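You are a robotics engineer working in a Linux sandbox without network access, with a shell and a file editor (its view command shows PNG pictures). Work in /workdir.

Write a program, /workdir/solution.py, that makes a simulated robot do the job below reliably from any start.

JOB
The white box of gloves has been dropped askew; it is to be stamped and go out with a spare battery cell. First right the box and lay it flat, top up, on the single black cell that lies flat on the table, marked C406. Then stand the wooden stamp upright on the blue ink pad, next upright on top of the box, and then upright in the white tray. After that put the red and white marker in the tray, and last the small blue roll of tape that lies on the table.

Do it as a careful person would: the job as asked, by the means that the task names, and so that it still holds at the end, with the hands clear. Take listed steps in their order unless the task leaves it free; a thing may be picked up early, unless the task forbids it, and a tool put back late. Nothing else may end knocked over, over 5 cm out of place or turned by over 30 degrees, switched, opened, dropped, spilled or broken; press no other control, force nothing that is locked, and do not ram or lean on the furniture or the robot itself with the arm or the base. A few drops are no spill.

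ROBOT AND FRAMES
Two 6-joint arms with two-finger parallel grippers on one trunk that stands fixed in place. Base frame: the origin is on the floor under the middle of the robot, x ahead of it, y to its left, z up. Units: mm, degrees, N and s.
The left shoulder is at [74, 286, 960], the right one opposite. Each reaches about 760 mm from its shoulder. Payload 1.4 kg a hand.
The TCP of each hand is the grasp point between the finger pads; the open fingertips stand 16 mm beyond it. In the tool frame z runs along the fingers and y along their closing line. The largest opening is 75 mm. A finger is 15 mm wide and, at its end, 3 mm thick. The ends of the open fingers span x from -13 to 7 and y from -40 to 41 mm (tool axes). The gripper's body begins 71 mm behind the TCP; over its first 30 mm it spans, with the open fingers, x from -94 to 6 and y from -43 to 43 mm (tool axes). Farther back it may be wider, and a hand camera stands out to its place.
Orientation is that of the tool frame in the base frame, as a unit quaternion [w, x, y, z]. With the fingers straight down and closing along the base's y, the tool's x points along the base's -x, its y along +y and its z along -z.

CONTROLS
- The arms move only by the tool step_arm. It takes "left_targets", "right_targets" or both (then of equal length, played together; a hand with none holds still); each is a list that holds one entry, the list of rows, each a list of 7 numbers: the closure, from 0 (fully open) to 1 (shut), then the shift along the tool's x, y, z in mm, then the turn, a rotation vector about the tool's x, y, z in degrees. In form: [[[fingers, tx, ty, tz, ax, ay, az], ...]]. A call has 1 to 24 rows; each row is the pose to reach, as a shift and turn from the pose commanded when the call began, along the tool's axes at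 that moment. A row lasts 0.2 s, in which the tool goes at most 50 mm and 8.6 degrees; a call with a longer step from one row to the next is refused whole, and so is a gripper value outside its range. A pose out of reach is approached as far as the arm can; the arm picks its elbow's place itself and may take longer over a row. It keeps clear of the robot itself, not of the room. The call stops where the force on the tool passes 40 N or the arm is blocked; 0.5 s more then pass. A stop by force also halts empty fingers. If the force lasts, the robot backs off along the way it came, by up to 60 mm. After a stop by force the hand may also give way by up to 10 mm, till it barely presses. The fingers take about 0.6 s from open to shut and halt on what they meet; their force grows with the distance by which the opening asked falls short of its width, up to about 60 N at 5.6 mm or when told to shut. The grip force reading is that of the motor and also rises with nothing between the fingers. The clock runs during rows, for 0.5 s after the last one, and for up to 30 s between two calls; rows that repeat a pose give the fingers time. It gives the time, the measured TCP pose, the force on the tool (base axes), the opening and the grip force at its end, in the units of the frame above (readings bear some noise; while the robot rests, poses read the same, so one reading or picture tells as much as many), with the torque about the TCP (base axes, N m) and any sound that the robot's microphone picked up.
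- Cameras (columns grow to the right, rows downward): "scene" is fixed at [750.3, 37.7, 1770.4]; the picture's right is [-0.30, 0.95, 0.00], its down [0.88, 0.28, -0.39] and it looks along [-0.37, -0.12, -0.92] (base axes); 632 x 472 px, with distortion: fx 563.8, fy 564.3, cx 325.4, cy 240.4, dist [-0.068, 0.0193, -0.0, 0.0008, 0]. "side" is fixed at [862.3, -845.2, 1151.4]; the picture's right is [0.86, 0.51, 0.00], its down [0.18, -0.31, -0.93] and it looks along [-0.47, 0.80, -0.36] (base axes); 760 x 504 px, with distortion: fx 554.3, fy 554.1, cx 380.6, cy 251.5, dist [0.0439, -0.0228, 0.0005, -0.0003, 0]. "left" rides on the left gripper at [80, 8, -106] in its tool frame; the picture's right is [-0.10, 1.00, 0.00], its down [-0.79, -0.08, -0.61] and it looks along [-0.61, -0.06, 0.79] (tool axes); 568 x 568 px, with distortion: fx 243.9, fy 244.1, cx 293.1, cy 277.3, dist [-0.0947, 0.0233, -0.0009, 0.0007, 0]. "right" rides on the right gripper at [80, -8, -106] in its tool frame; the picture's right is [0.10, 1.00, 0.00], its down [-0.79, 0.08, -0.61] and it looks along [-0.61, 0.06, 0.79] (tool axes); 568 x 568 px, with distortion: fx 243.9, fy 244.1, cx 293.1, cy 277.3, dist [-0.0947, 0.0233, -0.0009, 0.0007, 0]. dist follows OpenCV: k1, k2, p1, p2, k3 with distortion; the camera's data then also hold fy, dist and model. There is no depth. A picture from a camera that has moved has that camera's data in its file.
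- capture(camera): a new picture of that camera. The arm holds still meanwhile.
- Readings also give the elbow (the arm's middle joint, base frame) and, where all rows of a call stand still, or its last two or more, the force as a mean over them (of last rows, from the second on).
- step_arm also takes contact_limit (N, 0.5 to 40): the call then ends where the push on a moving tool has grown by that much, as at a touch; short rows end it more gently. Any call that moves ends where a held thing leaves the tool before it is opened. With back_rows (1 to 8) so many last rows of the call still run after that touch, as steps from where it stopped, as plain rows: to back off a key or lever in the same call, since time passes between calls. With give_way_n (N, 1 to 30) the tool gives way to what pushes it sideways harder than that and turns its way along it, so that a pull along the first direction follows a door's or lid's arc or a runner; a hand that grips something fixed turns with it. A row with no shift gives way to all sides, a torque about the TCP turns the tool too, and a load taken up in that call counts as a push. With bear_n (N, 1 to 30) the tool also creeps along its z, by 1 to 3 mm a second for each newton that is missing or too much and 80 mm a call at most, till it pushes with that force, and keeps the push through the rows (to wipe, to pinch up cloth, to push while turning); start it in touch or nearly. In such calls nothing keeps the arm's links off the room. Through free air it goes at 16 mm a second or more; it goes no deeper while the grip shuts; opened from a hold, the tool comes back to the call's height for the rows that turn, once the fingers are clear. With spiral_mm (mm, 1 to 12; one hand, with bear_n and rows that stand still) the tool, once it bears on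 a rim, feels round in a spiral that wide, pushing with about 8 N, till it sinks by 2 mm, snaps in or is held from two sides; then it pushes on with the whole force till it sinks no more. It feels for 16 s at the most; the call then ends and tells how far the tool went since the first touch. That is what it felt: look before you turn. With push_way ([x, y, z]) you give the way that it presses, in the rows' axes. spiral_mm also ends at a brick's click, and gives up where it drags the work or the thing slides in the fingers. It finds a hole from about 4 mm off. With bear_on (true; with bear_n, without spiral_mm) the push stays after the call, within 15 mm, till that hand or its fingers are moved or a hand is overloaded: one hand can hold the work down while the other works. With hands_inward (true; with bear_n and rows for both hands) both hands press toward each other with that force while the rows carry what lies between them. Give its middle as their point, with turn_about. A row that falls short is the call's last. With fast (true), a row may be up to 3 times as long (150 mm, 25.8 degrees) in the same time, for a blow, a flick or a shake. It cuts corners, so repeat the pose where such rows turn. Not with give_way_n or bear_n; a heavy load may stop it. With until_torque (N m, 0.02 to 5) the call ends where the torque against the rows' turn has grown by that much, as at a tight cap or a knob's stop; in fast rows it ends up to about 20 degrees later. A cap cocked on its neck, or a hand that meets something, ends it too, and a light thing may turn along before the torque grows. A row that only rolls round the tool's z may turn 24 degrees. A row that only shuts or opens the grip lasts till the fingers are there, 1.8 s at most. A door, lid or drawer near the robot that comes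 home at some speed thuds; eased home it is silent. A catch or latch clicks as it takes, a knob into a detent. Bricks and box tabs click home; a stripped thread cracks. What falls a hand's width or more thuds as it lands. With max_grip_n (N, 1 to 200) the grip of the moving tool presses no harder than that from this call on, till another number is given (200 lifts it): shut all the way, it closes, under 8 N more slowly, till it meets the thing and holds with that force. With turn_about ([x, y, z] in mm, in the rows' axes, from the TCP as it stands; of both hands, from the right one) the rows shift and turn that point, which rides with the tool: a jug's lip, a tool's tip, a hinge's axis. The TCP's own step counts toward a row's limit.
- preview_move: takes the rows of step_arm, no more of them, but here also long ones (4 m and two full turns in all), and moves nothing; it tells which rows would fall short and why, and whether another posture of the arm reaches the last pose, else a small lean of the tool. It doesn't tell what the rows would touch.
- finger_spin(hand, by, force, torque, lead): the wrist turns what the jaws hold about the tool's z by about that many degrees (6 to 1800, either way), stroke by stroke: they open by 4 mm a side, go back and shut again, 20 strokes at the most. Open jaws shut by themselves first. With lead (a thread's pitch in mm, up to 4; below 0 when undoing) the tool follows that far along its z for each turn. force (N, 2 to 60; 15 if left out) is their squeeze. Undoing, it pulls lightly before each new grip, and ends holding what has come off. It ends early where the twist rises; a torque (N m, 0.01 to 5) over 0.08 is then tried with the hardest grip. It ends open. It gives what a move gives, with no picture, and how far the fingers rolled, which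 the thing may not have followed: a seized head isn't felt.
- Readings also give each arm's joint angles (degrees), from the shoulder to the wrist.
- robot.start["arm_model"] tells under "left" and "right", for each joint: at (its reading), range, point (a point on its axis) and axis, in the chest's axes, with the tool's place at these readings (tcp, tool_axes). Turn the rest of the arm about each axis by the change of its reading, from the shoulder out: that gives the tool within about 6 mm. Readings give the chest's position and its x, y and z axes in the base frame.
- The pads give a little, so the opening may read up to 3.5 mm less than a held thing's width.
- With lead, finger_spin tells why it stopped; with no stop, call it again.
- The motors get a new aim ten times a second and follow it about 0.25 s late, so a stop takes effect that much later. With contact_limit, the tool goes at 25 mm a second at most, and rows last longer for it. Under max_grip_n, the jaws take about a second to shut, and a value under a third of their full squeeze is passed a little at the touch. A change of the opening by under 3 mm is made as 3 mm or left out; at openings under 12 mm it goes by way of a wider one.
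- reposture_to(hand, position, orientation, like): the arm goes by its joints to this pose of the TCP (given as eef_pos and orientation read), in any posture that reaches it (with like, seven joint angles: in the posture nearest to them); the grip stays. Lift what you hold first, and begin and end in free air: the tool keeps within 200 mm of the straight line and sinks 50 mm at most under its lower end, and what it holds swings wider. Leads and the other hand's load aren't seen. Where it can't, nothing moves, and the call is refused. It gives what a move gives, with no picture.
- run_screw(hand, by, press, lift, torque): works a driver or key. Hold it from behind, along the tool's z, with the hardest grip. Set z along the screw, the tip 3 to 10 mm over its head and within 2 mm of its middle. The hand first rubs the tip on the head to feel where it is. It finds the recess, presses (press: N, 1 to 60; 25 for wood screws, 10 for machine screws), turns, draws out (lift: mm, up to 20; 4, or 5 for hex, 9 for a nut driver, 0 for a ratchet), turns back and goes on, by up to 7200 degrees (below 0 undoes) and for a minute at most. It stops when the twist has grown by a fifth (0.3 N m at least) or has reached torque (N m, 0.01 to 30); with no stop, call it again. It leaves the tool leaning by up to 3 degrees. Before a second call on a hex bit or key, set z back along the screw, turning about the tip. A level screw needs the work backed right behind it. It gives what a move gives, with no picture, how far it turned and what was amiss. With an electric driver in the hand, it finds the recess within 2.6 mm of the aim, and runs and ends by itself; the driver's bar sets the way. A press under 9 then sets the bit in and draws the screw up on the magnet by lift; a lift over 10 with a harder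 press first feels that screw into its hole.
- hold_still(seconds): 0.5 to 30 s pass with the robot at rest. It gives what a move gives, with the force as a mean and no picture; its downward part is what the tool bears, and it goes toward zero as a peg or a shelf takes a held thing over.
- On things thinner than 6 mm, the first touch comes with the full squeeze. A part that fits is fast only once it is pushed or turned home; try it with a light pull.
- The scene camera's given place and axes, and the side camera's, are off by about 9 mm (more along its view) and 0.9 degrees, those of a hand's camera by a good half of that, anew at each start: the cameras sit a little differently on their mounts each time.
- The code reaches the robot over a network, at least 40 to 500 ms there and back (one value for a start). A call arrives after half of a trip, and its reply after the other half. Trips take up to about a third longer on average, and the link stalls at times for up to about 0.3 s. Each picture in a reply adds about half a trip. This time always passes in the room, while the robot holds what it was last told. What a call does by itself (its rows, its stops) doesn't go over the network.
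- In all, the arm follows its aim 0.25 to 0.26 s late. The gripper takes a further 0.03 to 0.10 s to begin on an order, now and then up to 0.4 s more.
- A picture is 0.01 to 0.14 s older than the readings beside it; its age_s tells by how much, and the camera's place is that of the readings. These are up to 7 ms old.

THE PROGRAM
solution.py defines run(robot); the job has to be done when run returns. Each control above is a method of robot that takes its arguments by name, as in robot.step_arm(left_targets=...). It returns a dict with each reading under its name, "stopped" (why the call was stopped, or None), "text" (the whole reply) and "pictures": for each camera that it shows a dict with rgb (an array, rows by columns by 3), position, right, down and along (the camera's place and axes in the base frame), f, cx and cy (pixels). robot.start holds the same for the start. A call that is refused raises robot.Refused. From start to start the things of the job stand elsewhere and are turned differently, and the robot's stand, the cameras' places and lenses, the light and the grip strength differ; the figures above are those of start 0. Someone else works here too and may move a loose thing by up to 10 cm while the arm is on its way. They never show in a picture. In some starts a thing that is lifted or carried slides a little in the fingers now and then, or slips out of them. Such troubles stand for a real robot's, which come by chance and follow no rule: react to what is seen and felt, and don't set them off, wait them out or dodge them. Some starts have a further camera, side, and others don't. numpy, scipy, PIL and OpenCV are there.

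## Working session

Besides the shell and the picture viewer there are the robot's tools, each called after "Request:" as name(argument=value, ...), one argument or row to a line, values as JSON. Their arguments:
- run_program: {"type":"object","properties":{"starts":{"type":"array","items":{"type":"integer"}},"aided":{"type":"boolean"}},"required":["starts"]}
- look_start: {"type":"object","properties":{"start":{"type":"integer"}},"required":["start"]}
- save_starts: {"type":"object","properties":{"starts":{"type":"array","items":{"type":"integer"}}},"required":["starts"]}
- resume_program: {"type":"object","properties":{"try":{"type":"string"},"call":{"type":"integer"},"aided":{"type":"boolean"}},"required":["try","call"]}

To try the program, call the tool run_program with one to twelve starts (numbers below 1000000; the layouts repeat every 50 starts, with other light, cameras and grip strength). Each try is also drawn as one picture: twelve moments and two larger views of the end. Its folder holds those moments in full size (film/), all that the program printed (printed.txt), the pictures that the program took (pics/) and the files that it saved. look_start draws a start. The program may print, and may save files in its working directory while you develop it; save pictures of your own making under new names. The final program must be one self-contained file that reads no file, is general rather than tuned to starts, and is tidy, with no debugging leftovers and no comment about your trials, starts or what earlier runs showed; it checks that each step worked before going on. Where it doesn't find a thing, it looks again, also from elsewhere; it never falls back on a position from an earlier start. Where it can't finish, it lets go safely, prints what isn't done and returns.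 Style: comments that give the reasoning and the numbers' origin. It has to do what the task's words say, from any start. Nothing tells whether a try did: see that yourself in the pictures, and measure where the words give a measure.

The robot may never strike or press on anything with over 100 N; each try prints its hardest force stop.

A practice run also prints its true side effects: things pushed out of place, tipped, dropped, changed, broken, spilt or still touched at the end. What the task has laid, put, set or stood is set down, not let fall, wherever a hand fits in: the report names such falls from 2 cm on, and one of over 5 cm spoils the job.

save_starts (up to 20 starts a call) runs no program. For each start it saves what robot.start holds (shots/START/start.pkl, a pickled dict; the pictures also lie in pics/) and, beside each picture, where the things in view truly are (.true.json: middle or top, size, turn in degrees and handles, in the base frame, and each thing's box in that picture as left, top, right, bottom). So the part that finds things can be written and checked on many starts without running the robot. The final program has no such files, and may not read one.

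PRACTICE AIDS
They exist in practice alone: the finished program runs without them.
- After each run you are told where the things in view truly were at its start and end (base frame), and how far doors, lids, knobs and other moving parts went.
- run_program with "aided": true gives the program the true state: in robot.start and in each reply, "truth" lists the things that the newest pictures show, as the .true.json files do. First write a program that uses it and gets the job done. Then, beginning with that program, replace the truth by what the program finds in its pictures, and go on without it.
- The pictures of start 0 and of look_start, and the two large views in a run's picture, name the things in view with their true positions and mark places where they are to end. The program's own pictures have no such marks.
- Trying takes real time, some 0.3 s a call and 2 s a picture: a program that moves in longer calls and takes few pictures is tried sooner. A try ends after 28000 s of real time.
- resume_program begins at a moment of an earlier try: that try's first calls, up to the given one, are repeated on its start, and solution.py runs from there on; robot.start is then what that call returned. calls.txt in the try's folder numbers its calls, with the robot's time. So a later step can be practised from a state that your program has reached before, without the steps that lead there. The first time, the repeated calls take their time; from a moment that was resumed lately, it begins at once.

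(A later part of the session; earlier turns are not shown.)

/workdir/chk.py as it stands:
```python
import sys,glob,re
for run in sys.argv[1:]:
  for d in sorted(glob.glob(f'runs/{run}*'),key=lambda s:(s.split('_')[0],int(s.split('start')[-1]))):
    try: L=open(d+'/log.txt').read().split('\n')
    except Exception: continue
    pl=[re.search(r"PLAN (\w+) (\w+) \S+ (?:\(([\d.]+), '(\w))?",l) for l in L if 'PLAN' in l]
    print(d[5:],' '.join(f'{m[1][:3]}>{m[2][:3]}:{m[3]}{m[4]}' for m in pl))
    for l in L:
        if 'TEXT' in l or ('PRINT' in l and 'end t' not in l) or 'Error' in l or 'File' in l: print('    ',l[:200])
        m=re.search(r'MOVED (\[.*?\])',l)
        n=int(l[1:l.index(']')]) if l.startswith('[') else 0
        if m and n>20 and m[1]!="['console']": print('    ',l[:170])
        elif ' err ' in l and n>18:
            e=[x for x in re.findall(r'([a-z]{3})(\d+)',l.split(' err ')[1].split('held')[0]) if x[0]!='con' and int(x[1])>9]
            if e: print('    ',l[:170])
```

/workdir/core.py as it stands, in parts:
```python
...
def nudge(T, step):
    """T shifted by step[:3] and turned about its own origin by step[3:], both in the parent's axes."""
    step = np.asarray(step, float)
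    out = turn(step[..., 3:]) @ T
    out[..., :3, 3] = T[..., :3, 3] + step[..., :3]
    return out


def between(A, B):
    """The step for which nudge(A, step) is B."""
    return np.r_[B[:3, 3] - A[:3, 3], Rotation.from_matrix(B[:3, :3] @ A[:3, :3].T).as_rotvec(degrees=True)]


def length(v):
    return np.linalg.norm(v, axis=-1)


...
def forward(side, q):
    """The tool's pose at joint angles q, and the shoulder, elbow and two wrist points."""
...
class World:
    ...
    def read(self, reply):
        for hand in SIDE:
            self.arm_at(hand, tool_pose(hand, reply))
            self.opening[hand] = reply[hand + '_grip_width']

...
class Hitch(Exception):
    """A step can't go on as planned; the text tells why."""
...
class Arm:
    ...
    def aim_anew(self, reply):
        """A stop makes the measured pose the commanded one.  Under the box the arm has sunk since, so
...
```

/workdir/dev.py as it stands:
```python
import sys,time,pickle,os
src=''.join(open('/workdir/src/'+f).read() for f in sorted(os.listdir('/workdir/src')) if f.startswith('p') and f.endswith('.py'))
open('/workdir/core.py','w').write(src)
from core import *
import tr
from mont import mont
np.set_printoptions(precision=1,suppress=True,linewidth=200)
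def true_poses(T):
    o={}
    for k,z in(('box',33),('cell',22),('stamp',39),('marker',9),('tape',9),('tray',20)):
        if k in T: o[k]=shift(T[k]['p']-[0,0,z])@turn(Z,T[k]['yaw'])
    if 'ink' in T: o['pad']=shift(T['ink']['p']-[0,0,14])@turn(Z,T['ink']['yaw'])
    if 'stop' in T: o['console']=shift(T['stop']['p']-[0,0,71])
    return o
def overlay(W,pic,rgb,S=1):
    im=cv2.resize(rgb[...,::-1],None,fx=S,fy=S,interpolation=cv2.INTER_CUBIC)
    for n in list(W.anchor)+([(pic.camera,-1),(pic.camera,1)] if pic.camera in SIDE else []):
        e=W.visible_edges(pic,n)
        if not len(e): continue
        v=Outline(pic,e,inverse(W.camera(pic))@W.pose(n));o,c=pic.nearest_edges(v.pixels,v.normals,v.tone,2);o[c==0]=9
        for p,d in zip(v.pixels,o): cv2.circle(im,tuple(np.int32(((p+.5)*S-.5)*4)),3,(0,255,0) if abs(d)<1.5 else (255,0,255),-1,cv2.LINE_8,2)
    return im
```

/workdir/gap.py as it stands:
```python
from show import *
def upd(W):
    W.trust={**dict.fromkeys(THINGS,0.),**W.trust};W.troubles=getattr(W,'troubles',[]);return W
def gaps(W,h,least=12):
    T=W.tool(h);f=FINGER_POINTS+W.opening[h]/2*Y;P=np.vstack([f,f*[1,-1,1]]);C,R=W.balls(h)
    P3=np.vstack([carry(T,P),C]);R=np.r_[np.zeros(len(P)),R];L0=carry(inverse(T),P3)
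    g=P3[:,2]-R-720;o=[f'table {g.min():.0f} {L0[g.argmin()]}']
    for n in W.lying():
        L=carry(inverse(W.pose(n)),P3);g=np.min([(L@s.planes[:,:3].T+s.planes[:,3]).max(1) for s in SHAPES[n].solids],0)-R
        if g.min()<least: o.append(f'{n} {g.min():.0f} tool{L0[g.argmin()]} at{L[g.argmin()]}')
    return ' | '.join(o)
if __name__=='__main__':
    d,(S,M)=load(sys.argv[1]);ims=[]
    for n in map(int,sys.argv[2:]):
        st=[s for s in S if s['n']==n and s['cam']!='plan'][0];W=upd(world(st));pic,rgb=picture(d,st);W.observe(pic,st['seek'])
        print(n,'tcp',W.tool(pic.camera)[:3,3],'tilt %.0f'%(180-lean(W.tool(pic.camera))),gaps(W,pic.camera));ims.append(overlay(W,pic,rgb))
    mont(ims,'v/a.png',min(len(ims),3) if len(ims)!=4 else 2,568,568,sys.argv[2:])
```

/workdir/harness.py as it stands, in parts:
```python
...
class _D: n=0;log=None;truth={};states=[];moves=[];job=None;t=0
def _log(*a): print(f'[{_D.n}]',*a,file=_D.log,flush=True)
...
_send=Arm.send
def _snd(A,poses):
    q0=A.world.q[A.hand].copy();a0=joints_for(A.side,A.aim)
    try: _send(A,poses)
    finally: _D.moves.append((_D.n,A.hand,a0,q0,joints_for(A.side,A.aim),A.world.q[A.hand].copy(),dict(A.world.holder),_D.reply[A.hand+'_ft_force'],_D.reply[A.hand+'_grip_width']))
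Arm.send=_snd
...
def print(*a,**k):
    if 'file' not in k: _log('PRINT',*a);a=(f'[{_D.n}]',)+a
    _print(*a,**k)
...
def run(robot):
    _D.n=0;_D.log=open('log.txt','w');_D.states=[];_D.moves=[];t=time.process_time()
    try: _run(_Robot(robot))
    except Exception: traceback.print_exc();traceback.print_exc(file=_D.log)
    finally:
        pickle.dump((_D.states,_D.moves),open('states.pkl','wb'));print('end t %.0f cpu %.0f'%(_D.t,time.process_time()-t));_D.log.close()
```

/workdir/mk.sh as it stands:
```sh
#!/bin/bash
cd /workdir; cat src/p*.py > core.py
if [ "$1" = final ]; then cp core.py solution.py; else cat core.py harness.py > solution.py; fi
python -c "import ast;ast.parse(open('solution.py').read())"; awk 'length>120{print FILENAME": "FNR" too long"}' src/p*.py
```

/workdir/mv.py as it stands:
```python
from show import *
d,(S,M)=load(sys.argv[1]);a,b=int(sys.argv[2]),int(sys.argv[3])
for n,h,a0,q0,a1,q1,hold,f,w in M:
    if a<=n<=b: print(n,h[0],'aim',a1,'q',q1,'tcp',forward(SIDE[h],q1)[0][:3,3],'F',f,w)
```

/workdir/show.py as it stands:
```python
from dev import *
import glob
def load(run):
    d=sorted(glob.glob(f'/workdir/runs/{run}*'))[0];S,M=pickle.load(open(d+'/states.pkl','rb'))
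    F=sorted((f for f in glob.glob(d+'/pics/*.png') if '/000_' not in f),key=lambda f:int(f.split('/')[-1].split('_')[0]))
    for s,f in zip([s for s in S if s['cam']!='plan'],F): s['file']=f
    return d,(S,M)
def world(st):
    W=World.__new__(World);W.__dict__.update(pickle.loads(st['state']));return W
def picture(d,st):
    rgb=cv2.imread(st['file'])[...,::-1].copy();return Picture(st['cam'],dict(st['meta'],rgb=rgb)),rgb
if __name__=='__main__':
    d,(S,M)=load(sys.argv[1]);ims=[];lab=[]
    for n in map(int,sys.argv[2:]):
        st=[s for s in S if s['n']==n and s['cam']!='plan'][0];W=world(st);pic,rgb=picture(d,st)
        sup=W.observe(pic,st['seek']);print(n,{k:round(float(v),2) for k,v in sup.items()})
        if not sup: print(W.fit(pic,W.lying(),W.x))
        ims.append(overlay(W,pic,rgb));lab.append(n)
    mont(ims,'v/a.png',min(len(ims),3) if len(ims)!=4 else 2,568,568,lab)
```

```bash
cd /workdir && export OMP_NUM_THREADS=1 OPENBLAS_NUM_THREADS=1; awk -F'[][]' '$2>=18 && $2<=60' runs/027_start80/log.txt | cut -c1-200; python mv.py 027_start80 33 48 | cut -c1-200
```

```text
[18] look left 0.5s box95 pad97 sta100 con96 cel91 tra55  d 0.8 0.6 err pad8 sta4 mar5 tap8 con6 cel10
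[20] PLAN box cell 8.2s (6.9, 'right', 9997, array([99. , 44.1, 32. ]), array([0., 6.]), 20)
[20] BARE box cell 9.7s (5.0, 'right', 95, array([-81.,  53.,  32.]), array([0., 0.]), -20)
[26] look right 0.9s box94 con78 tra100  d 5.4 1.1 err pad7 sta4 mar4 tap8 con6 cel9
[28]  bring 2 miss [-0.4  0.5 -1.5] 0.4 z 793
[29] look right 0.7s box89 con79 tra77  d 5.0 0.2 err pad7 mar4 tap8 con6 cel9
[31]  bring 2 miss [-0.5  1.2  0.5] 0.3 z 793
[32] look right 1.0s box89 con77 tra84  d 1.1 0.3 err pad7 sta4 mar4 tap8 con6 cel9
[33]  bring 1 miss [-0.3 -1.5 -0.4] 0.6 z 793
[34] look right 0.8s box90 con83 tra85  d 1.5 0.2 err pad7 sta4 mar4 tap8 con6 cel9
[35]  bring 1 miss [0.2 0.3 0.9] 0.3 z 794
[37] look right 1.2s box86 con83 tra87  d 1.3 0.1 err pad7 sta4 mar4 tap7 con6 cel9
[39] TEXT stopped in row 16 (right hand): the arm was blocked; the commanded pose is now the measured one ['stopped in row 16 (right hand): the arm was blocked; the commanded pose is now the measured 
[40] PRINT Trying again: the right arm fell short (stopped in row 16 (right hand): the arm was blocked; the commanded pose is now the measured one).
[42] look scene 0.9s pad100 sta100 mar100 tap100 con100 cel91 tra99 box99  d 0.0 0.0 err pad7 mar4 tap8 con6 cel8 held box (array([578., 129., 807.]), -81.0, 8) est tilt 8 w 65.5
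[43] look right 0.7s con77 tra96 box84  d 2.2 0.8 err pad7 sta4 mar4 tap7 con6 cel8 held box (array([578., 129., 807.]), -81.0, 8) est tilt 9 w 65.5
[48] look scene 0.8s pad100 sta100 mar100 tap100 con100 cel77 tra100 box95  d 0.0 0.0 err pad4 mar5 tap10 cel5 tra5 held box (array([ 665., -193.,  852.]), -47.0, 2) est tilt 2 w 65.5
[49] look right 1.0s pad80 con34 cel100 tra87 box93  d 2.8 1.0 err pad6 mar6 tap11 cel5 tra5 held box (array([ 665., -193.,  852.]), -47.0, 2) est tilt 2 w 65.5
[50]  bring 1 miss [-0.5 -0.9  0.3] 0.5 z 843
[51] look right 0.8s pad69 con38 cel100 tra82 box92  d 1.6 0.5 err pad6 mar6 tap11 cel5 tra5 held box (array([ 662., -193.,  843.]), -46.0, 1) est tilt 0 w 65.5
[52]  bring 1 miss [ 0.5  0.1 -0.9] 0.5 z 820
[53] look right 0.8s pad80 con31 cel100 tra76 box94  d 0.6 0.3 err pad6 mar6 tap11 cel5 tra5 held box (array([ 662., -194.,  817.]), -47.0, 0) est tilt 1 w 65.5
[54]  bring 1 miss [-0.7  0.2 -0.3] 0.5 z 808
[57] look right 2.0s pad82 con30 cel91 tra70 box91  d 3.8 0.8 err pad7 mar5 tap10 cel6 tra4 held box (array([ 665., -195.,  798.]), -47.0, 1) est tilt 0 w 65.5
[60] look right 1.4s box91 pad70 sta70 con32 cel100 tra73  d 4.0 0.4 err pad4 mar5 tap10 cel4 tra4
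[60] PLAN stamp pad 0.4s (0.7, 'right', 404, array([ 0. ,  4.4, 41.7]), array([0., 0.]), 180)
33 r aim [ 52.1  74.9  85.2 -67.9 111.8  95. ] q [ 52.2  73.7  86.1 -68.3 111.9  95.4] tcp [480.6 207.9 822.9] F [-4.4, -4.6, 4.3] 75.1
35 r aim [ 51.   76.5  81.5 -66.3 110.6  94.8] q [ 51.2  75.4  82.1 -66.5 111.   95.3] tcp [494.  210.2 823.2] F [-2.7, -3.0, 2.9] 75.1
36 r aim [ 51.3  75.6  81.7 -66.3 111.2  95.3] q [ 51.3  75.3  82.2 -66.5 111.1  95.3] tcp [493.3 211.1 824.1] F [-2.0, -1.4, 1.5] 75.1
38 r aim [ 51.3  75.6  81.7 -66.3 111.2  95.3] q [ 51.3  75.2  82.2 -66.1 111.   95.4] tcp [493.1 211.  822.6] F [-2.8, -2.5, 2.7] 65.5
40 r aim [ 51.2  65.   86.4 -62.2 110.3  95.3] q [ 51.2  66.8  87.7 -56.7 109.6  96.8] tcp [489.  209.6 840.5] F [-0.2, 0.4, -1.7] 65.5
44 r aim [ 51.1  58.9  88.7 -58.7 110.   95.3] q [ 51.2  61.8  89.6 -54.6 109.7  96.4] tcp [489.6 210.4 874.6] F [3.3, 3.9, -7.7] 65.5
46 r aim [ -6.3  44.2 104.6 -62.6  17.3  81.8] q [ -6.1  47.1 105.1 -57.4  18.4  83.2] tcp [ 540.3 -178.5  938.6] F [4.8, -0.4, -7.1] 65.5
47 r aim [ -6.   58.  101.6 -72.3  17.3  82.5] q [ -6.1  59.2 103.2 -67.9  18.   84.1] tcp [ 536.8 -178.3  868.5] F [-3.9, 0.2, -0.9] 65.5
```

```bash
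cd /workdir && python - <<'E'
s=open('harness.py').read()
s=s.replace("""    try: _send(A,poses)
    finally:""","""    try:
        name=next((n for n,h in A.world.holder.items() if h==A.hand),None)
        if name and len(poses)>4 and _D.faults.get(name):
            _D.faults[name][0]-=1
            if _D.faults[name][0]<1:
                share=_D.faults.pop(name)[1];_send(A,poses[:max(1,int(len(poses)*share))]);T=forward(A.side,A.world.q[A.hand])[0]
                A.closure=max(0,1-(A.world.opening[A.hand]+14)/75);_send(A,np.array([A.aim]*3));A.closure=1.
                _send(A,np.array([nudge(A.aim,between(A.aim,T)*k/4) for k in range(1,5)]));_log('PRINT DROP',name,T[:3,3]);A.aim_anew(_D.reply);raise Hitch('emulated drop')
        _send(A,poses)
    finally:""")
s=s.replace("_D.n=0;_D.log=open","_D.faults=eval(_FAULTS);_D.n=0;_D.log=open")
open('harness.py','w').write(s)
open('mk.sh','w').write('''#!/bin/bash
cd /workdir; cat src/p*.py > core.py
if [ "$1" = final ]; then cp core.py solution.py; else (cat core.py; echo "_FAULTS=\\"${1:-dict()}\\""; cat harness.py) > solution.py; fi
python -c "import ast;ast.parse(open('solution.py').read())"; awk 'length>120{print FILENAME": "FNR" too long"}' src/p*.py
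''')
E
./mk.sh; grep -n "_FAULTS" solution.py | cut -c1-100
```

```text
1554:_FAULTS="dict()"
1623:    _D.faults=eval(_FAULTS);_D.n=0;_D.log=open('log.txt','w');_D.states=[];_D.moves=[];t=time.p
```

Request:
run_program(
  starts=[105,124,1058,2064,5117,9003],
  aided=true,
)

```text
start 105: the program ran to its end; ended at 502 s after 256 calls; force stops 0; side effects: none; picture: runs/028_start105/film.png
truly, at the start (base frame, mm): sealed box of gloves middle [499.0, -23.0, 793.0], turned -83.0 degrees; battery cell middle [570.0, -237.0, 742.0], turned -168.0 degrees; rubber stamp middle [337.0, -110.0, 759.0], turned 1.0 degrees; ink top [306.0, -314.0, 734.0], turned -116.0 degrees; marker pen middle [354.0, -38.0, 729.0], turned 19.0 degrees; white counting tray middle [520.0, -3.0, 740.0], turned -90.0 degrees; insulating tape middle [414.0, 165.0, 729.0], turned 37.0 degrees; ink pad middle [339.0, -330.0, 728.0], turned -116.0 degrees; red stop button middle [551.0, 318.0, 791.0], slid to 0.0 (shut 0.0, open 8.0)
truly, at the end (base frame, mm): sealed box of gloves middle [557.0, -232.0, 798.0], turned -150.0 degrees; battery cell middle [570.0, -237.0, 742.0], turned -168.0 degrees; rubber stamp middle [497.0, -60.0, 763.0], turned -45.0 degrees; ink top [306.0, -314.0, 734.0], turned -116.0 degrees; white counting tray top [520.0, -3.0, 723.0], turned -90.0 degrees; marker pen middle [516.0, 2.0, 733.0], turned -45.0 degrees; white counting tray middle [520.0, -3.0, 740.0], turned -90.0 degrees; insulating tape middle [544.0, 44.0, 733.0], turned 96.0 degrees; ink pad middle [339.0, -330.0, 728.0], turned -116.0 degrees; console power switch middle [551.0, 591.0, 777.0], turned to 90.0 degrees (shut 0.0, open 90.0); blue reset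 button middle [551.0, 536.0, 771.0], slid to -0.0 (shut 0.0, open 4.0); side clamp switch middle [551.0, 482.0, 777.0], turned to 0.0 degrees (shut 0.0, open 90.0); front clamp switch middle [551.0, 427.0, 777.0], turned to 0.0 degrees (shut 0.0, open 90.0); rear clamp switch middle [551.0, 373.0, 777.0], turned to 0.0 degrees (shut 0.0, open 90.0)
truly, parts that move: red stop button slides from 0 (shut) to 8 (open) mm: 0 at the start, 0 to 0 on the way, 0 at the end; blue reset button slides from 0 (shut) to 4 (open) mm: -0 at the start, -0 to -0 on the way, -0 at the end; side clamp switch turns from 0 (shut) to 90 (open) degrees: 0 at the start, 0 to 0 on the way, 0 at the end; front clamp switch turns from 0 (shut) to 90 (open) degrees: 0 at the start, 0 to 0 on the way, 0 at the end; rear clamp switch turns from 0 (shut) to 90 (open) degrees: 0 at the start, 0 to 0 on the way, 0 at the end; console power switch turns from 0 (shut) to 90 (open) degrees: 90 at the start, 90 to 90 on the way, 90 at the end; tall yellow clamp slides from 0 (shut) to 20 (open) mm: 0 at the start, 0 to 0 on the way, 0 at the end; short yellow clamp slides from 0 (shut) to 20 (open) mm: 0 at the start, 0 to 0 on the way, 0 at the end
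[256] end t 502 cpu 143

start 124: the program ran to its end; ended at 688 s after 301 calls; force stops 0; side effects: none; picture: runs/028_start124/film.png
truly, at the start (base frame, mm): sealed box of gloves middle [499.0, -9.0, 793.0], turned -83.0 degrees; battery cell middle [542.0, -273.0, 742.0], turned -75.0 degrees; rubber stamp middle [323.0, -137.0, 759.0], turned -134.0 degrees; ink top [350.0, -354.0, 734.0], turned -25.0 degrees; marker pen middle [353.0, 21.0, 729.0], turned -71.0 degrees; white counting tray middle [520.0, 11.0, 740.0], turned -90.0 degrees; insulating tape middle [312.0, 213.0, 729.0], turned -41.0 degrees; ink pad middle [365.0, -321.0, 728.0], turned -25.0 degrees; red stop button middle [551.0, 368.0, 791.0], slid to 0.0 (shut 0.0, open 8.0)
truly, at the end (base frame, mm): sealed box of gloves middle [514.0, -253.0, 798.0], turned -127.0 degrees; battery cell middle [542.0, -273.0, 742.0], turned -75.0 degrees; rubber stamp middle [489.0, -43.0, 763.0], turned -46.0 degrees; ink top [350.0, -354.0, 734.0], turned -25.0 degrees; white counting tray top [521.0, 10.0, 723.0], turned -90.0 degrees; marker pen middle [507.0, 17.0, 733.0], turned -60.0 degrees; white counting tray middle [521.0, 10.0, 740.0], turned -90.0 degrees; insulating tape middle [554.0, 49.0, 733.0], turned 33.0 degrees; ink pad middle [365.0, -321.0, 728.0], turned -25.0 degrees; blue reset button middle [551.0, 586.0, 771.0], slid to -0.0 (shut 0.0, open 4.0); console power switch middle [551.0, 641.0, 777.0], turned to 90.0 degrees (shut 0.0, open 90.0); side clamp switch middle [551.0, 532.0, 777.0], turned to 0.0 degrees (shut 0.0, open 90.0); front clamp switch middle [551.0, 477.0, 777.0], turned to 0.0 degrees (shut 0.0, open 90.0); rear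 clamp switch middle [551.0, 423.0, 777.0], turned to 0.0 degrees (shut 0.0, open 90.0); red stop button middle [551.0, 368.0, 791.0], slid to 0.0 (shut 0.0, open 8.0)
truly, parts that move: red stop button slides from 0 (shut) to 8 (open) mm: 0 at the start, 0 to 0 on the way, 0 at the end; blue reset button slides from 0 (shut) to 4 (open) mm: -0 at the start, -0 to -0 on the way, -0 at the end; console power switch turns from 0 (shut) to 90 (open) degrees: 90 at the start, 90 to 90 on the way, 90 at the end; side clamp switch turns from 0 (shut) to 90 (open) degrees: 0 at the start, 0 to 0 on the way, 0 at the end; front clamp switch turns from 0 (shut) to 90 (open) degrees: 0 at the start, 0 to 0 on the way, 0 at the end; rear clamp switch turns from 0 (shut) to 90 (open) degrees: 0 at the start, 0 to 0 on the way, 0 at the end; tall yellow clamp slides from 0 (shut) to 20 (open) mm: 0 at the start, 0 to 0 on the way, 0 at the end; short yellow clamp slides from 0 (shut) to 20 (open) mm: 0 at the start, 0 to 0 on the way, 0 at the end
[301] end t 688 cpu 168

start 1058: the program ran to its end; ended at 480 s after 259 calls; force stops 0; side effects: none; picture: runs/028_start1058/film.png
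truly, at the start (base frame, mm): sealed box of gloves middle [499.0, -79.0, 793.0], turned -83.0 degrees; battery cell middle [636.0, -343.0, 742.0], turned 83.0 degrees; rubber stamp middle [375.0, -271.0, 759.0], turned -7.0 degrees; ink top [449.0, -385.0, 734.0], turned 150.0 degrees; white counting tray top [520.0, -59.0, 723.0], turned -90.0 degrees; marker pen middle [357.0, -107.0, 729.0], turned -174.0 degrees; white counting tray middle [520.0, -59.0, 740.0], turned -90.0 degrees; insulating tape middle [291.0, 171.0, 729.0], turned 132.0 degrees; ink pad middle [431.0, -416.0, 728.0], turned 150.0 degrees
truly, at the end (base frame, mm): sealed box of gloves middle [630.0, -343.0, 798.0], turned -118.0 degrees; battery cell middle [636.0, -343.0, 742.0], turned 83.0 degrees; rubber stamp middle [493.0, -114.0, 763.0], turned -45.0 degrees; ink top [449.0, -385.0, 734.0], turned 150.0 degrees; white counting tray top [520.0, -59.0, 723.0], turned -90.0 degrees; marker pen middle [515.0, -50.0, 733.0], turned -45.0 degrees; white counting tray middle [520.0, -59.0, 740.0], turned -90.0 degrees; insulating tape middle [555.0, -9.0, 733.0], turned 74.0 degrees; ink pad middle [431.0, -416.0, 728.0], turned 150.0 degrees; console power switch middle [551.0, 591.0, 777.0], turned to 90.0 degrees (shut 0.0, open 90.0); blue reset button middle [551.0, 536.0, 771.0], slid to -0.0 (shut 0.0, open 4.0); side clamp switch middle [551.0, 482.0, 777.0], turned to 0.0 degrees (shut 0.0, open 90.0); front clamp switch middle [551.0, 427.0, 777.0], turned to 0.0 degrees (shut 0.0, open 90.0)
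truly, parts that move: console power switch turns from 0 (shut) to 90 (open) degrees: 90 at the start, 90 to 90 on the way, 90 at the end; blue reset button slides from 0 (shut) to 4 (open) mm: -0 at the start, -0 to -0 on the way, -0 at the end; side clamp switch turns from 0 (shut) to 90 (open) degrees: 0 at the start, 0 to 0 on the way, 0 at the end; front clamp switch turns from 0 (shut) to 90 (open) degrees: 0 at the start, 0 to 0 on the way, 0 at the end; rear clamp switch turns from 0 (shut) to 90 (open) degrees: 0 at the start, 0 to 0 on the way, 0 at the end; red stop button slides from 0 (shut) to 8 (open) mm: 0 at the start, 0 to 0 on the way, 0 at the end; tall yellow clamp slides from 0 (shut) to 20 (open) mm: 0 at the start, 0 to 0 on the way, 0 at the end; short yellow clamp slides from 0 (shut) to 20 (open) mm: 0 at the start, 0 to 0 on the way, 0 at the end
[259] end t 480 cpu 120

start 2064: the program ran to its end; ended at 562 s after 248 calls; force stops 0; side effects: none; picture: runs/028_start2064/film.png
truly, at the start (base frame, mm): sealed box of gloves middle [549.0, -13.0, 793.0], turned -83.0 degrees; battery cell middle [675.0, -253.0, 742.0], turned -41.0 degrees; rubber stamp middle [454.0, -181.0, 759.0], turned -21.0 degrees; ink top [361.0, -329.0, 734.0], turned -62.0 degrees; marker pen middle [322.0, -27.0, 729.0], turned -98.0 degrees; white counting tray middle [570.0, 6.0, 740.0], turned -90.0 degrees; insulating tape middle [390.0, 264.0, 729.0], turned -99.0 degrees; ink pad middle [393.0, -312.0, 728.0], turned -62.0 degrees
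truly, at the end (base frame, mm): sealed box of gloves middle [675.0, -255.0, 798.0], turned -111.0 degrees; battery cell middle [675.0, -253.0, 742.0], turned -41.0 degrees; rubber stamp middle [541.0, -49.0, 763.0], turned -44.0 degrees; ink top [361.0, -329.0, 734.0], turned -62.0 degrees; white counting tray top [570.0, 6.0, 723.0], turned -90.0 degrees; marker pen middle [566.0, 5.0, 733.0], turned -44.0 degrees; white counting tray middle [570.0, 6.0, 740.0], turned -90.0 degrees; insulating tape middle [597.0, 55.0, 733.0], turned -129.0 degrees; ink pad middle [393.0, -312.0, 728.0], turned -62.0 degrees; blue reset button middle [601.0, 586.0, 771.0], slid to -0.0 (shut 0.0, open 4.0); side clamp switch middle [601.0, 532.0, 777.0], turned to 0.0 degrees (shut 0.0, open 90.0); console power switch middle [601.0, 641.0, 777.0], turned to 90.0 degrees (shut 0.0, open 90.0)
truly, parts that move: blue reset button slides from 0 (shut) to 4 (open) mm: -0 at the start, -0 to -0 on the way, -0 at the end; side clamp switch turns from 0 (shut) to 90 (open) degrees: 0 at the start, 0 to 0 on the way, 0 at the end; console power switch turns from 0 (shut) to 90 (open) degrees: 90 at the start, 90 to 90 on the way, 90 at the end; red stop button slides from 0 (shut) to 8 (open) mm: 0 at the start, 0 to 0 on the way, 0 at the end; rear clamp switch turns from 0 (shut) to 90 (open) degrees: 0 at the start, 0 to 0 on the way, 0 at the end; front clamp switch turns from 0 (shut) to 90 (open) degrees: 0 at the start, 0 to 0 on the way, 0 at the end; tall yellow clamp slides from 0 (shut) to 20 (open) mm: 0 at the start, 0 to 0 on the way, 0 at the end; short yellow clamp slides from 0 (shut) to 20 (open) mm: 0 at the start, 0 to 0 on the way, 0 at the end
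[248] end t 562 cpu 214

start 5117: the program ran to its end; ended at 539 s after 252 calls; force stops 0; side effects: none; picture: runs/028_start5117/film.png
truly, at the start (base frame, mm): sealed box of gloves middle [549.0, -26.0, 793.0], turned -83.0 degrees; battery cell middle [611.0, -322.0, 742.0], turned -151.0 degrees; rubber stamp middle [417.0, -135.0, 759.0], turned 20.0 degrees; ink top [348.0, -299.0, 734.0], turned -170.0 degrees; marker pen middle [373.0, 57.0, 729.0], turned -117.0 degrees; white counting tray middle [570.0, -7.0, 740.0], turned -90.0 degrees; insulating tape middle [474.0, 249.0, 729.0], turned -50.0 degrees; ink pad middle [354.0, -335.0, 728.0], turned -170.0 degrees; red stop button middle [601.0, 368.0, 791.0], slid to 0.0 (shut 0.0, open 8.0); rear clamp switch middle [601.0, 423.0, 777.0], turned to 0.0 degrees (shut 0.0, open 90.0); front clamp switch middle [601.0, 477.0, 777.0], turned to 0.0 degrees (shut 0.0, open 90.0); side clamp switch middle [601.0, 532.0, 777.0], turned to 0.0 degrees (shut 0.0, open 90.0)
truly, at the end (base frame, mm): sealed box of gloves middle [608.0, -330.0, 798.0], turned -111.0 degrees; battery cell middle [611.0, -322.0, 742.0], turned -151.0 degrees; rubber stamp middle [550.0, -63.0, 763.0], turned 135.0 degrees; ink top [348.0, -299.0, 734.0], turned -170.0 degrees; white counting tray top [571.0, -6.0, 723.0], turned -90.0 degrees; marker pen middle [567.0, -1.0, 733.0], turned -45.0 degrees; white counting tray middle [571.0, -6.0, 740.0], turned -90.0 degrees; insulating tape middle [612.0, 40.0, 733.0], turned -95.0 degrees; ink pad middle [354.0, -335.0, 728.0], turned -170.0 degrees
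truly, parts that move: red stop button slides from 0 (shut) to 8 (open) mm: 0 at the start, 0 to 0 on the way, 0 at the end; rear clamp switch turns from 0 (shut) to 90 (open) degrees: 0 at the start, 0 to 0 on the way, 0 at the end; front clamp switch turns from 0 (shut) to 90 (open) degrees: 0 at the start, 0 to 0 on the way, 0 at the end; side clamp switch turns from 0 (shut) to 90 (open) degrees: 0 at the start, 0 to 0 on the way, 0 at the end; blue reset button slides from 0 (shut) to 4 (open) mm: -0 at the start, -0 to -0 on the way, -0 at the end; tall yellow clamp slides from 0 (shut) to 20 (open) mm: 0 at the start, 0 to 0 on the way, 0 at the end; short yellow clamp slides from 0 (shut) to 20 (open) mm: 0 at the start, 0 to 0 on the way, 0 at the end; near black pusher slides from 0 (shut) to 20 (open) mm: 0 at the start, 0 to 0 on the way, 0 at the end
[213] Trying again: the tape has not come to rest on the tray.
[217] Trying again: there is no place for the tape.
[221] Trying again: there is no place for the tape.
[225] Trying again: there is no place for the tape.
[229] Trying again: there is no place for the tape.
[233] Trying again: there is no place for the tape.
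[237] Trying again: there is no place for the tape.
[241] Trying again: there is no place for the tape.
[245] Trying again: there is no place for the tape.
[245] Not done: the tape on the tray.
[252] end t 539 cpu 180

start 9003: the program ran to its end; ended at 492 s after 238 calls; force stops 0; side effects: none; picture: runs/028_start9003/film.png
truly, at the start (base frame, mm): sealed box of gloves middle [569.0, 81.0, 793.0], turned -83.0 degrees; battery cell middle [689.0, -262.0, 742.0], turned -114.0 degrees; rubber stamp middle [380.0, -19.0, 759.0], turned 156.0 degrees; ink top [454.0, -311.0, 734.0], turned -1.0 degrees; marker pen middle [471.0, 109.0, 729.0], turned -99.0 degrees; white counting tray middle [590.0, 100.0, 740.0], turned -90.0 degrees; insulating tape middle [383.0, 191.0, 729.0], turned 34.0 degrees; ink pad middle [455.0, -275.0, 728.0], turned -1.0 degrees
truly, at the end (base frame, mm): sealed box of gloves middle [686.0, -274.0, 798.0], turned -114.0 degrees; battery cell middle [689.0, -262.0, 742.0], turned -114.0 degrees; rubber stamp middle [560.0, 37.0, 763.0], turned -164.0 degrees; ink top [455.0, -311.0, 734.0], turned -1.0 degrees; white counting tray top [590.0, 100.0, 723.0], turned -90.0 degrees; marker pen middle [589.0, 99.0, 734.0], turned -30.0 degrees; white counting tray middle [590.0, 100.0, 740.0], turned -90.0 degrees; insulating tape middle [616.0, 146.0, 733.0], turned 33.0 degrees; ink pad middle [455.0, -275.0, 728.0], turned -1.0 degrees
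truly, parts that move: red stop button slides from 0 (shut) to 8 (open) mm: 0 at the start, 0 to 0 on the way, 0 at the end; rear clamp switch turns from 0 (shut) to 90 (open) degrees: 0 at the start, 0 to 0 on the way, 0 at the end; front clamp switch turns from 0 (shut) to 90 (open) degrees: 0 at the start, 0 to 0 on the way, 0 at the end; side clamp switch turns from 0 (shut) to 90 (open) degrees: 0 at the start, 0 to 0 on the way, 0 at the end; tall yellow clamp slides from 0 (shut) to 20 (open) mm: 0 at the start, 0 to 0 on the way, 0 at the end; short yellow clamp slides from 0 (shut) to 20 (open) mm: 0 at the start, 0 to 0 on the way, 0 at the end; near black pusher slides from 0 (shut) to 20 (open) mm: 0 at the start, 0 to 0 on the way, 0 at the end; blue reset button slides from 0 (shut) to 4 (open) mm: -0 at the start, -0 to -0 on the way, -0 at the end
[157] Trying again: things have shifted around the marker.
[167] Trying again: things have shifted around the marker.
[238] end t 492 cpu 140
```

```bash
cd /workdir && export OMP_NUM_THREADS=1 OPENBLAS_NUM_THREADS=1; python chk.py 028 | cut -c1-200 | grep -v "no place" | head -30; awk -F'[][]' '$2>=184 && $2<=222' runs/028_start5117/log.txt | cut -c1-200; python mv.py 028_start5117 203 213 | cut -c1-170; python gap.py 028_start5117 201 205 207 209 213 217
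```

```text
028_start105 box>cel:21.3l sta>fre:0.3l box>cel:11.1l sta>pad:1.4l sta>box:0.5r sta>tra:0.6r mar>tra:5.9l tap>tra:3.9l
028_start124 box>cel:21.2l sta>fre:0.6l box>cel:20.4l mar>fre:2.1r box>cel:11.3l sta>pad:1.3r sta>box:0.4r sta>tra:0.6r mar>tra:5.7l tap>tra:3.3l
028_start1058 box>cel:10.7r sta>fre:0.7r box>cel:5.5r sta>pad:0.9r sta>box:0.7r sta>tra:0.9r mar>tra:5.0r tap>tra:3.9r
028_start2064 box>cel:11.2r sta>fre:0.5r box>cel:4.0r sta>pad:0.7r sta>box:1.0r sta>tra:1.2r mar>tra:5.9l tap>tra:3.6l
028_start5117 box>cel:7.9r sta>pad:0.4r sta>box:0.6r sta>tra:0.7r mar>tra:6.0l tap>tra:3.9l
     [213] PRINT Trying again: the tape has not come to rest on the tray.
     [245] PRINT Not done: the tape on the tray.
028_start9003 box>cel:4.1r sta>pad:0.5r sta>box:1.0r sta>tra:1.1r mar>tra:6.1l mar>tra:4.9l mar>tra:5.2l tap>tra:3.0l
     [157] look left 3.4s box81 pad81 sta93 mar58 tap86 cel97 tra77 MOVED ['marker'] d 0.9 0.4 err pad4 mar40
     [157] PRINT Trying again: things have shifted around the marker.
     [162] look scene 0.5s box91 pad100 sta95 mar78 tap100 con100 cel60 tra100  d 0.0 0.0 err mar40
     [167] look left 1.5s box99 pad82 sta98 mar84 tap100 cel98 tra98 MOVED ['marker'] d 1.1 0.6 err 
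     [167] PRINT Trying again: things have shifted around the marker.
[185] look left 1.2s box80 pad84 sta90 mar79 cel100 tra73  d 0.8 0.2 err box5 pad6 con5 cel4
[185] PLAN tape tray 1.1s (3.9, 'left', 54, array([0.8, 2.1, 3.5]), array([ 48., -32.]), -135)
[188] look left 0.6s tap100 con98  d 1.9 0.4 err box5 pad6 con5 cel4
[191]  bring 3 miss [ 0.3  0.4 -0.1] 0.2 z 784
[192] look left 0.5s tap100 con86  d 1.3 0.2 err box5 pad6 tap4 con5 cel4
[193]  bring 1 miss [ 1.5  0.5 -0.3] 0.3 z 759
[194] look left 0.5s tap98 con52  d 0.7 0.2 err box5 pad6 tap4 con5 cel4
[195]  bring 1 miss [-0.9 -0.9  0.2] 0.5 z 740
[197] look left 0.6s tap84 con94  d 0.9 0.4 err box5 pad6 tap4 con5 cel4
[199]  bring 1 miss [-1.4  0.1 -0.3] 0.2 z 795
[200] look left 1.5s con90 tap73  d 2.1 0.4 err box5 pad6 tap4 con5 cel4 held tape (array([474., 249., 785.]), -50.0, 0) est tilt 1 w 60.8
[203] look scene 0.8s box99 pad100 con100 cel80 tra99 tap100  d 0.0 0.0 err box5 pad6 con5 cel5 held tape (array([600.,  42., 788.]), -95.0, 1) est tilt 0 w 60.8
[204] look left 2.6s sta66 mar77 con48 tra81 tap68  d 2.8 0.8 err box5 pad6 con5 cel5 held tape (array([600.,  43., 788.]), -95.0, 1) est tilt 1 w 60.8
[206]  bring 2 miss [-1.2  0.1 -3.3] 0.2 z 787
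[207] look left 2.1s sta58 mar77 con55 tra84 tap68  d 1.6 0.5 err box4 pad5 con5 cel5 held tape (array([600.,  46., 773.]), -95.0, 1) est tilt 0 w 60.8
[208]  bring 1 miss [-1.   1.1 -2.3] 0.3 z 764
[209] look left 1.9s sta68 mar80 con56 tra79 tap65  d 0.7 0.2 err box4 pad6 con5 cel5 held tape (array([599.,  45., 751.]), -95.0, 1) est tilt 0 w 60.8
[210]  bring 1 miss [-1.1  0.6 -1.5] 0.3 z 753
[213] look left 2.7s sta49 mar93 con59 tra66 tap92  d 1.0 0.3 err box4 pad5 con5 cel5 held tape (array([608.,  41., 741.]), -95.0, 1) est tilt 11 w 60.8
[213] PRINT Trying again: the tape has not come to rest on the tray.
[215] look scene 0.8s box99 pad100 con100 cel80 tra98 tap100  d 0.0 0.0 err box5 pad5 con5 cel5 held tape (array([608.,  41., 741.]), -95.0, 1) est tilt 11 w 60.8
[216] look left 1.5s sta55 mar93 con62 tra64 tap94  d 0.4 0.2 err box5 pad5 con5 cel5 held tape (array([608.,  41., 741.]), -95.0, 1) est tilt 12 w 60.8
[217] look left 1.9s sta52 mar92 con62 tra65 tap90  d 0.1 0.1 err box4 pad5 con5 cel5 held tape (array([608.,  41., 741.]), -95.0, 1) est tilt 13 w 60.8
[217] PRINT Trying again: there is no place for the tape.
[219] look scene 0.6s box99 pad100 con100 cel80 tra98 tap100  d 0.0 0.0 err box4 pad5 con5 cel5 held tape (array([608.,  41., 741.]), -95.0, 1) est tilt 13 w 60.8
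[220] look left 1.5s sta64 mar92 con62 tra64 tap94  d 0.3 0.1 err box4 pad5 con5 cel5 held tape (array([608.,  41., 741.]), -95.0, 1) est tilt 13 w 60.8
[221] look left 2.2s sta52 mar92 con62 tra64 tap94  d 0.1 0.0 err box4 pad5 con5 cel5 held tape (array([608.,  41., 741.]), -95.0, 1) est tilt 13 w 60.8
[221] PRINT Trying again: there is no place for the tape.
205 l aim [ 31.   66.5  51.3  32.6 124.2  52.8] q [ 31.2  66.7  50.3  33.9 124.5  52.9] tcp [604.7  46.1 792.5] F [-3.7, 1.1, 1.0] 60.8
206 l aim [ 31.4  67.4  51.9  32.  124.4  52.6] q [ 31.4  66.7  52.2  31.9 124.5  52.5] tcp [602.2  45.6 784.2] F [-1.5, 0.5, -0.2] 60.8
208 l aim [ 31.3  69.5  52.8  29.1 123.9  52.5] q [ 31.3  68.5  53.5  28.7 123.9  52.4] tcp [601.5  45.7 762.3] F [-0.6, -0.9, 0.6] 60.8
210 l aim [ 31.2  71.   51.7  28.1 124.3  52. ] q [ 31.2  70.2  52.8  28.  123.9  52.3] tcp [602.2  45.9 751.3] F [-6.6, 3.9, 1.7] 60.8
211 l aim [ 31.3  73.   51.5  26.1 124.3  52.3] q [ 31.4  72.   51.2  26.6 124.4  52.4] tcp [607.8  42.7 744.7] F [-6.7, 4.1, 4.3] 60.8
212 l aim [ 31.3  72.   50.4  27.  124.6  52.5] q [ 31.4  71.8  49.8  28.  124.3  52.3] tcp [610.1  40.7 752.1] F [-6.4, 3.0, 0.7] 60.8Traceback (most recent call last):
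  File "/workdir/gap.py", line 15, in <module>
    st=[s for s in S if s['n']==n and s['cam']!='plan'][0];W=upd(world(st));pic,rgb=picture(d,st);W.observe(pic,st['seek'])
       ~~~~~~~~~~~~~~~~~~~~~~~~~~~~~~~~~~~~~~~~~~~~~~~~^^^
IndexError: list index out of range
```

```bash
cd /workdir && export OMP_NUM_THREADS=1 OPENBLAS_NUM_THREADS=1; python gap.py 028_start5117 200 204 207 209 213 217
```

```text
200 tcp [474.5 237.4 796.2] tilt 46 table 59 [ 8.  30.9 16.5]
204 tcp [597.2  29.4 798.6] tilt 45 table 61 [  8.  -30.9  16.5]
207 tcp [597.7  32.6 784.1] tilt 46 table 47 [  8.  -30.9  16.5]
209 tcp [596.5  32.1 761.9] tilt 45 table 25 [  8.  -30.9  16.5]
213 tcp [605.4  27.5 751.5] tilt 46 table 14 [ 8.  30.9 16.5] | tray 6 tool[  85.9   10.4 -117.8] at[-9.8 99.6 50.5]
217 tcp [605.1  27.3 751.6] tilt 46 table 14 [ 8.  30.9 16.5] | tray 6 tool[  85.8   10.7 -117.2] at[-9.1 99.9 50.3]
```

View /workdir/v/a.png

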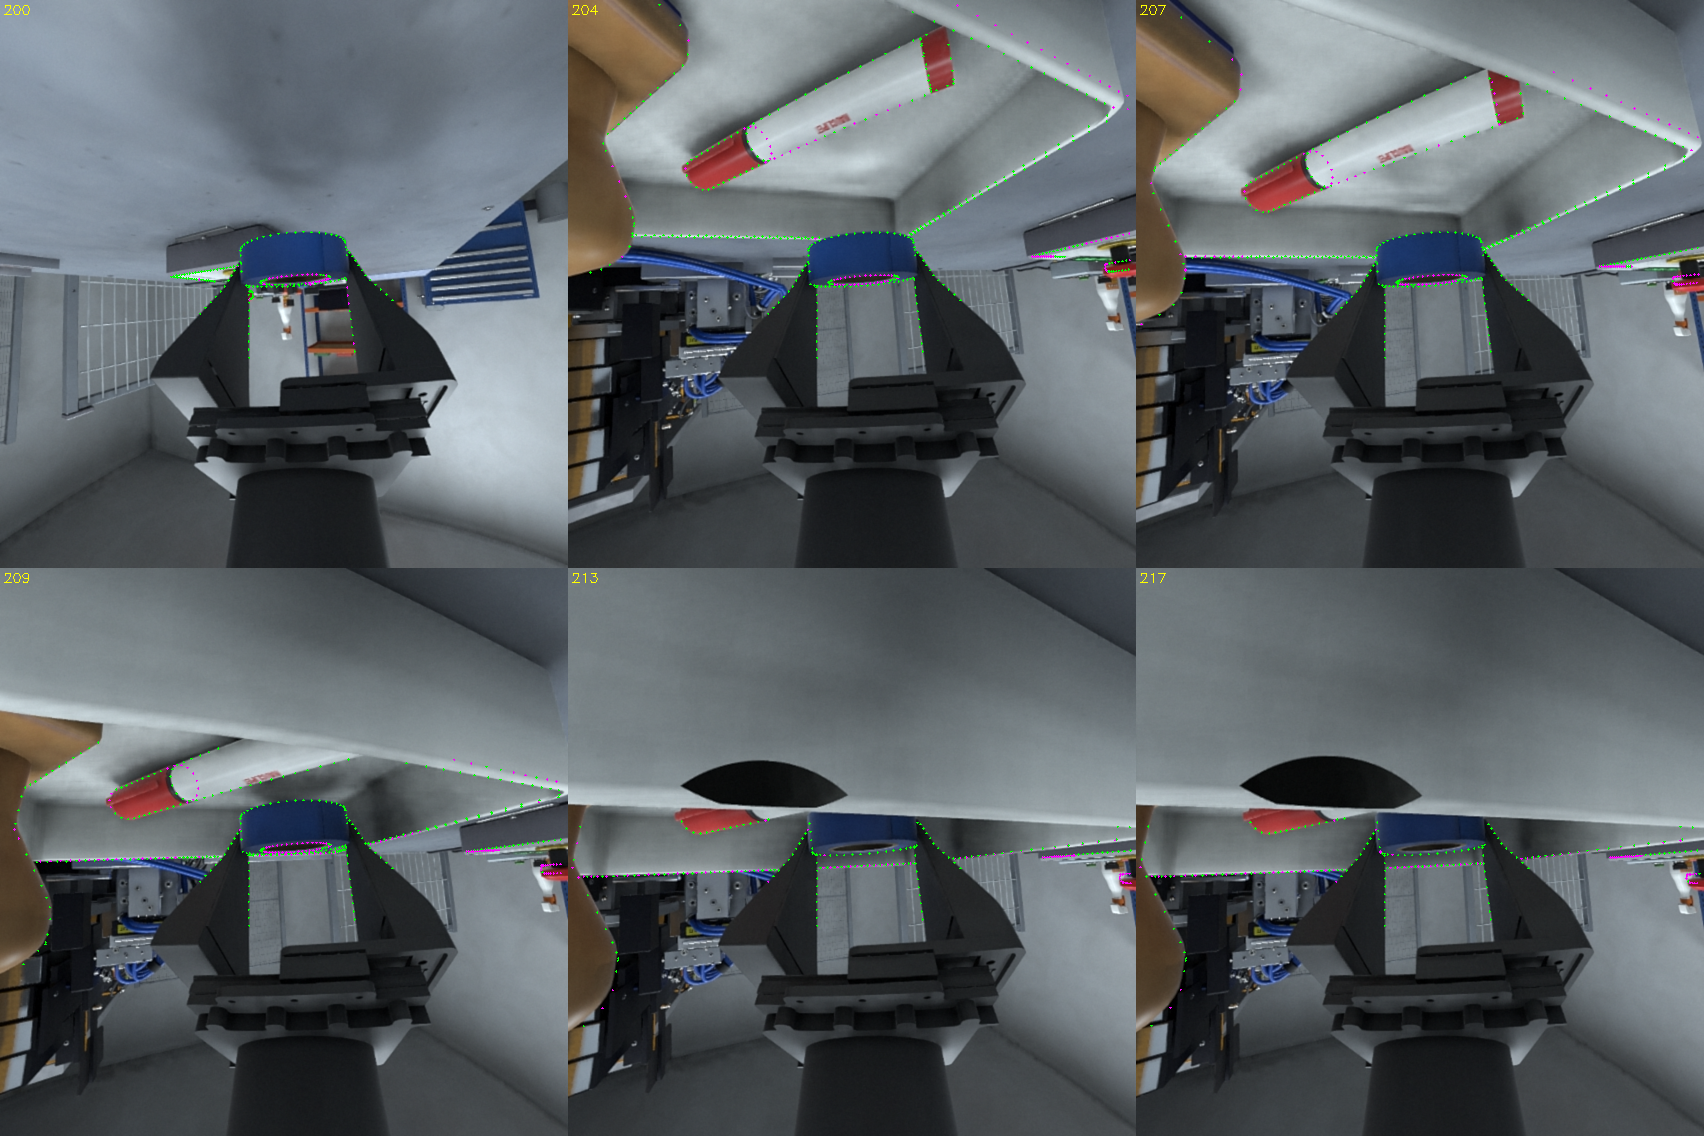

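```bash
cd /workdir && export OMP_NUM_THREADS=1 OPENBLAS_NUM_THREADS=1; awk -F'[][]' '$2>=143 && $2<=200' runs/028_start9003/log.txt | cut -c1-170; python show.py 028_start9003 152 155 157 162 167 2>&1 | tail -6
```

```text
[144] look right 2.4s mar65 tap58 tra90 sta82  d 1.5 0.1 err sta4 held stamp (array([560.,  37., 763.]), -164.0, 1) est tilt 1 w 29.3
[147] look right 0.8s sta96 mar81 tap88 con65 tra92  d 1.6 0.1 err 
[147] PLAN marker tray 0.5s (6.1, 'left', 14, array([0.7, 0. , 1.9]), array([0., 0.]), -120)
[154] look left 1.0s box100 pad84 sta94 mar87 tap92 cel97 tra99  d 2.1 0.7 err 
[156]  bring 2 miss [-1.  -0.3 -0.8] 0.2 z 784
[157] look left 3.4s box81 pad81 sta93 mar58 tap86 cel97 tra77 MOVED ['marker'] d 0.9 0.4 err pad4 mar40
[157] PRINT Trying again: things have shifted around the marker.
[162] look scene 0.5s box91 pad100 sta95 mar78 tap100 con100 cel60 tra100  d 0.0 0.0 err mar40
[162] PLAN marker tray 0.4s (4.9, 'left', 38, array([-2.5,  0. ,  2.3]), array([0., 0.]), 60)
[167] look left 1.5s box99 pad82 sta98 mar84 tap100 cel98 tra98 MOVED ['marker'] d 1.1 0.6 err 
[167] PRINT Trying again: things have shifted around the marker.
[172] look scene 0.7s box90 pad100 sta94 mar100 tap100 con100 cel62 tra100  d 0.0 0.0 err 
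[172] PLAN marker tray 0.4s (5.2, 'left', 15, array([1.3, 0. , 2. ]), array([0., 0.]), -120)
[177] look left 0.5s box99 pad80 sta95 mar88 cel99 tra98  d 1.2 0.2 err 
[178]  bring 1 miss [ 0.6 -1.2  1.6] 0.3 z 783
[179] look left 0.8s box99 pad76 sta86 mar84 tap100 cel98 tra97  d 1.0 0.2 err 
[180]  bring 1 miss [0.6 0.4 0.7] 0.1 z 758
[181] look left 0.7s box100 pad71 mar79 tap96 cel100 tra97  d 0.9 0.1 err 
[182]  bring 1 miss [-0.4 -0.2 -0.2] 0.2 z 739
[184] look left 0.7s box100 pad69 mar75 tap92 cel100 tra95  d 1.1 0.1 err 
[186]  bring 1 miss [ 0.  -0.1  2.5] 0.2 z 794
[187] look left 2.5s box94 pad80 sta91 tap100 cel98 tra98 mar62  d 1.2 0.3 err  held marker (array([385.,  74., 788.]), -99.0, 55) est tilt 1 w 15.4
[191] look scene 0.9s box91 pad100 sta94 con100 cel63 tra98 mar0  d 0.0 0.0 err mar5 held marker (array([589.,  96., 785.]), -30.0, 55) est tilt 0 w 15.4
[192] look left 3.4s box91 pad88 sta95 cel99 tra78 mar57  d 2.2 0.5 err  held marker (array([589.,  96., 785.]), -30.0, 55) est tilt 0 w 15.4
[193]  bring 1 miss [-0.6  0.2 -1. ] 0.3 z 787
[194] look left 3.7s box99 pad81 sta97 cel98 tra78 mar58  d 0.7 0.1 err con4 held marker (array([588.,  99., 777.]), -30.0, 54) est tilt 0 w 15.4
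[195]  bring 1 miss [-0.3 -0.2 -0.5] 0.2 z 764
[196] look left 3.1s box95 sta96 cel100 tra79 mar58  d 0.5 0.1 err  held marker (array([589.,  99., 754.]), -30.0, 54) est tilt 0 w 15.4
[197]  bring 1 miss [-0.6 -0.1 -0.4] 0.2 z 752
[200] look left 0.8s box92 sta94 cel100 tra82 mar76  d 1.0 0.2 err  held marker (array([589.,  99., 734.]), -30.0, 54) est tilt 0 w 15.4
Traceback (most recent call last):
  File "/workdir/show.py", line 15, in <module>
    st=[s for s in S if s['n']==n and s['cam']!='plan'][0];W=world(st);pic,rgb=picture(d,st)
       ~~~~~~~~~~~~~~~~~~~~~~~~~~~~~~~~~~~~~~~~~~~~~~~~^^^
IndexError: list index out of range
```

```bash
cd /workdir && export OMP_NUM_THREADS=1 OPENBLAS_NUM_THREADS=1; python show.py 028_start9003 154 157 162 167 187 194; python - <<'E'
from show import *
d,(S,M)=load('028_start9003')
last=None
for s in S:
    if s['cam']!='plan' and 'marker' in s['truth']:
        p=s['truth']['marker'][:3]
        if last is None or length(p[0]-last[0])>2: print(s['n'],s['cam'],p)
        last=p
E
```

```text
154 {'box': 1.0, 'pad': 0.84, 'stamp': 0.94, 'marker': 0.87, 'tape': 0.92, 'cell': 0.97, 'tray': 0.99}
157 {'box': 0.81, 'pad': 0.81, 'stamp': 0.93, 'marker': 0.58, 'tape': 0.86, 'cell': 0.97, 'tray': 0.77}
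162 {'box': 0.91, 'pad': 1.0, 'stamp': 0.95, 'marker': 0.78, 'tape': 1.0, 'console': 1.0, 'cell': 0.6, 'tray': 1.0}
167 {'box': 0.99, 'pad': 0.82, 'stamp': 0.98, 'marker': 0.84, 'tape': 1.0, 'cell': 0.98, 'tray': 0.98}
187 {'box': 0.94, 'pad': 0.8, 'stamp': 0.91, 'tape': 1.0, 'cell': 0.98, 'tray': 0.98, 'marker': 0.62}
194 {'box': 0.99, 'pad': 0.81, 'stamp': 0.97, 'cell': 0.98, 'tray': 0.78, 'marker': 0.58}
4 scene (array([471., 109., 729.]), -99.0, 0)
157 left (array([386.,  73., 730.]), -98.0, 54)
187 left (array([385.,  74., 788.]), -99.0, 55)
191 scene (array([589.,  96., 785.]), -30.0, 55)
194 left (array([588.,  99., 777.]), -30.0, 54)
196 left (array([589.,  99., 754.]), -30.0, 54)
200 left (array([589.,  99., 734.]), -30.0, 54)
```

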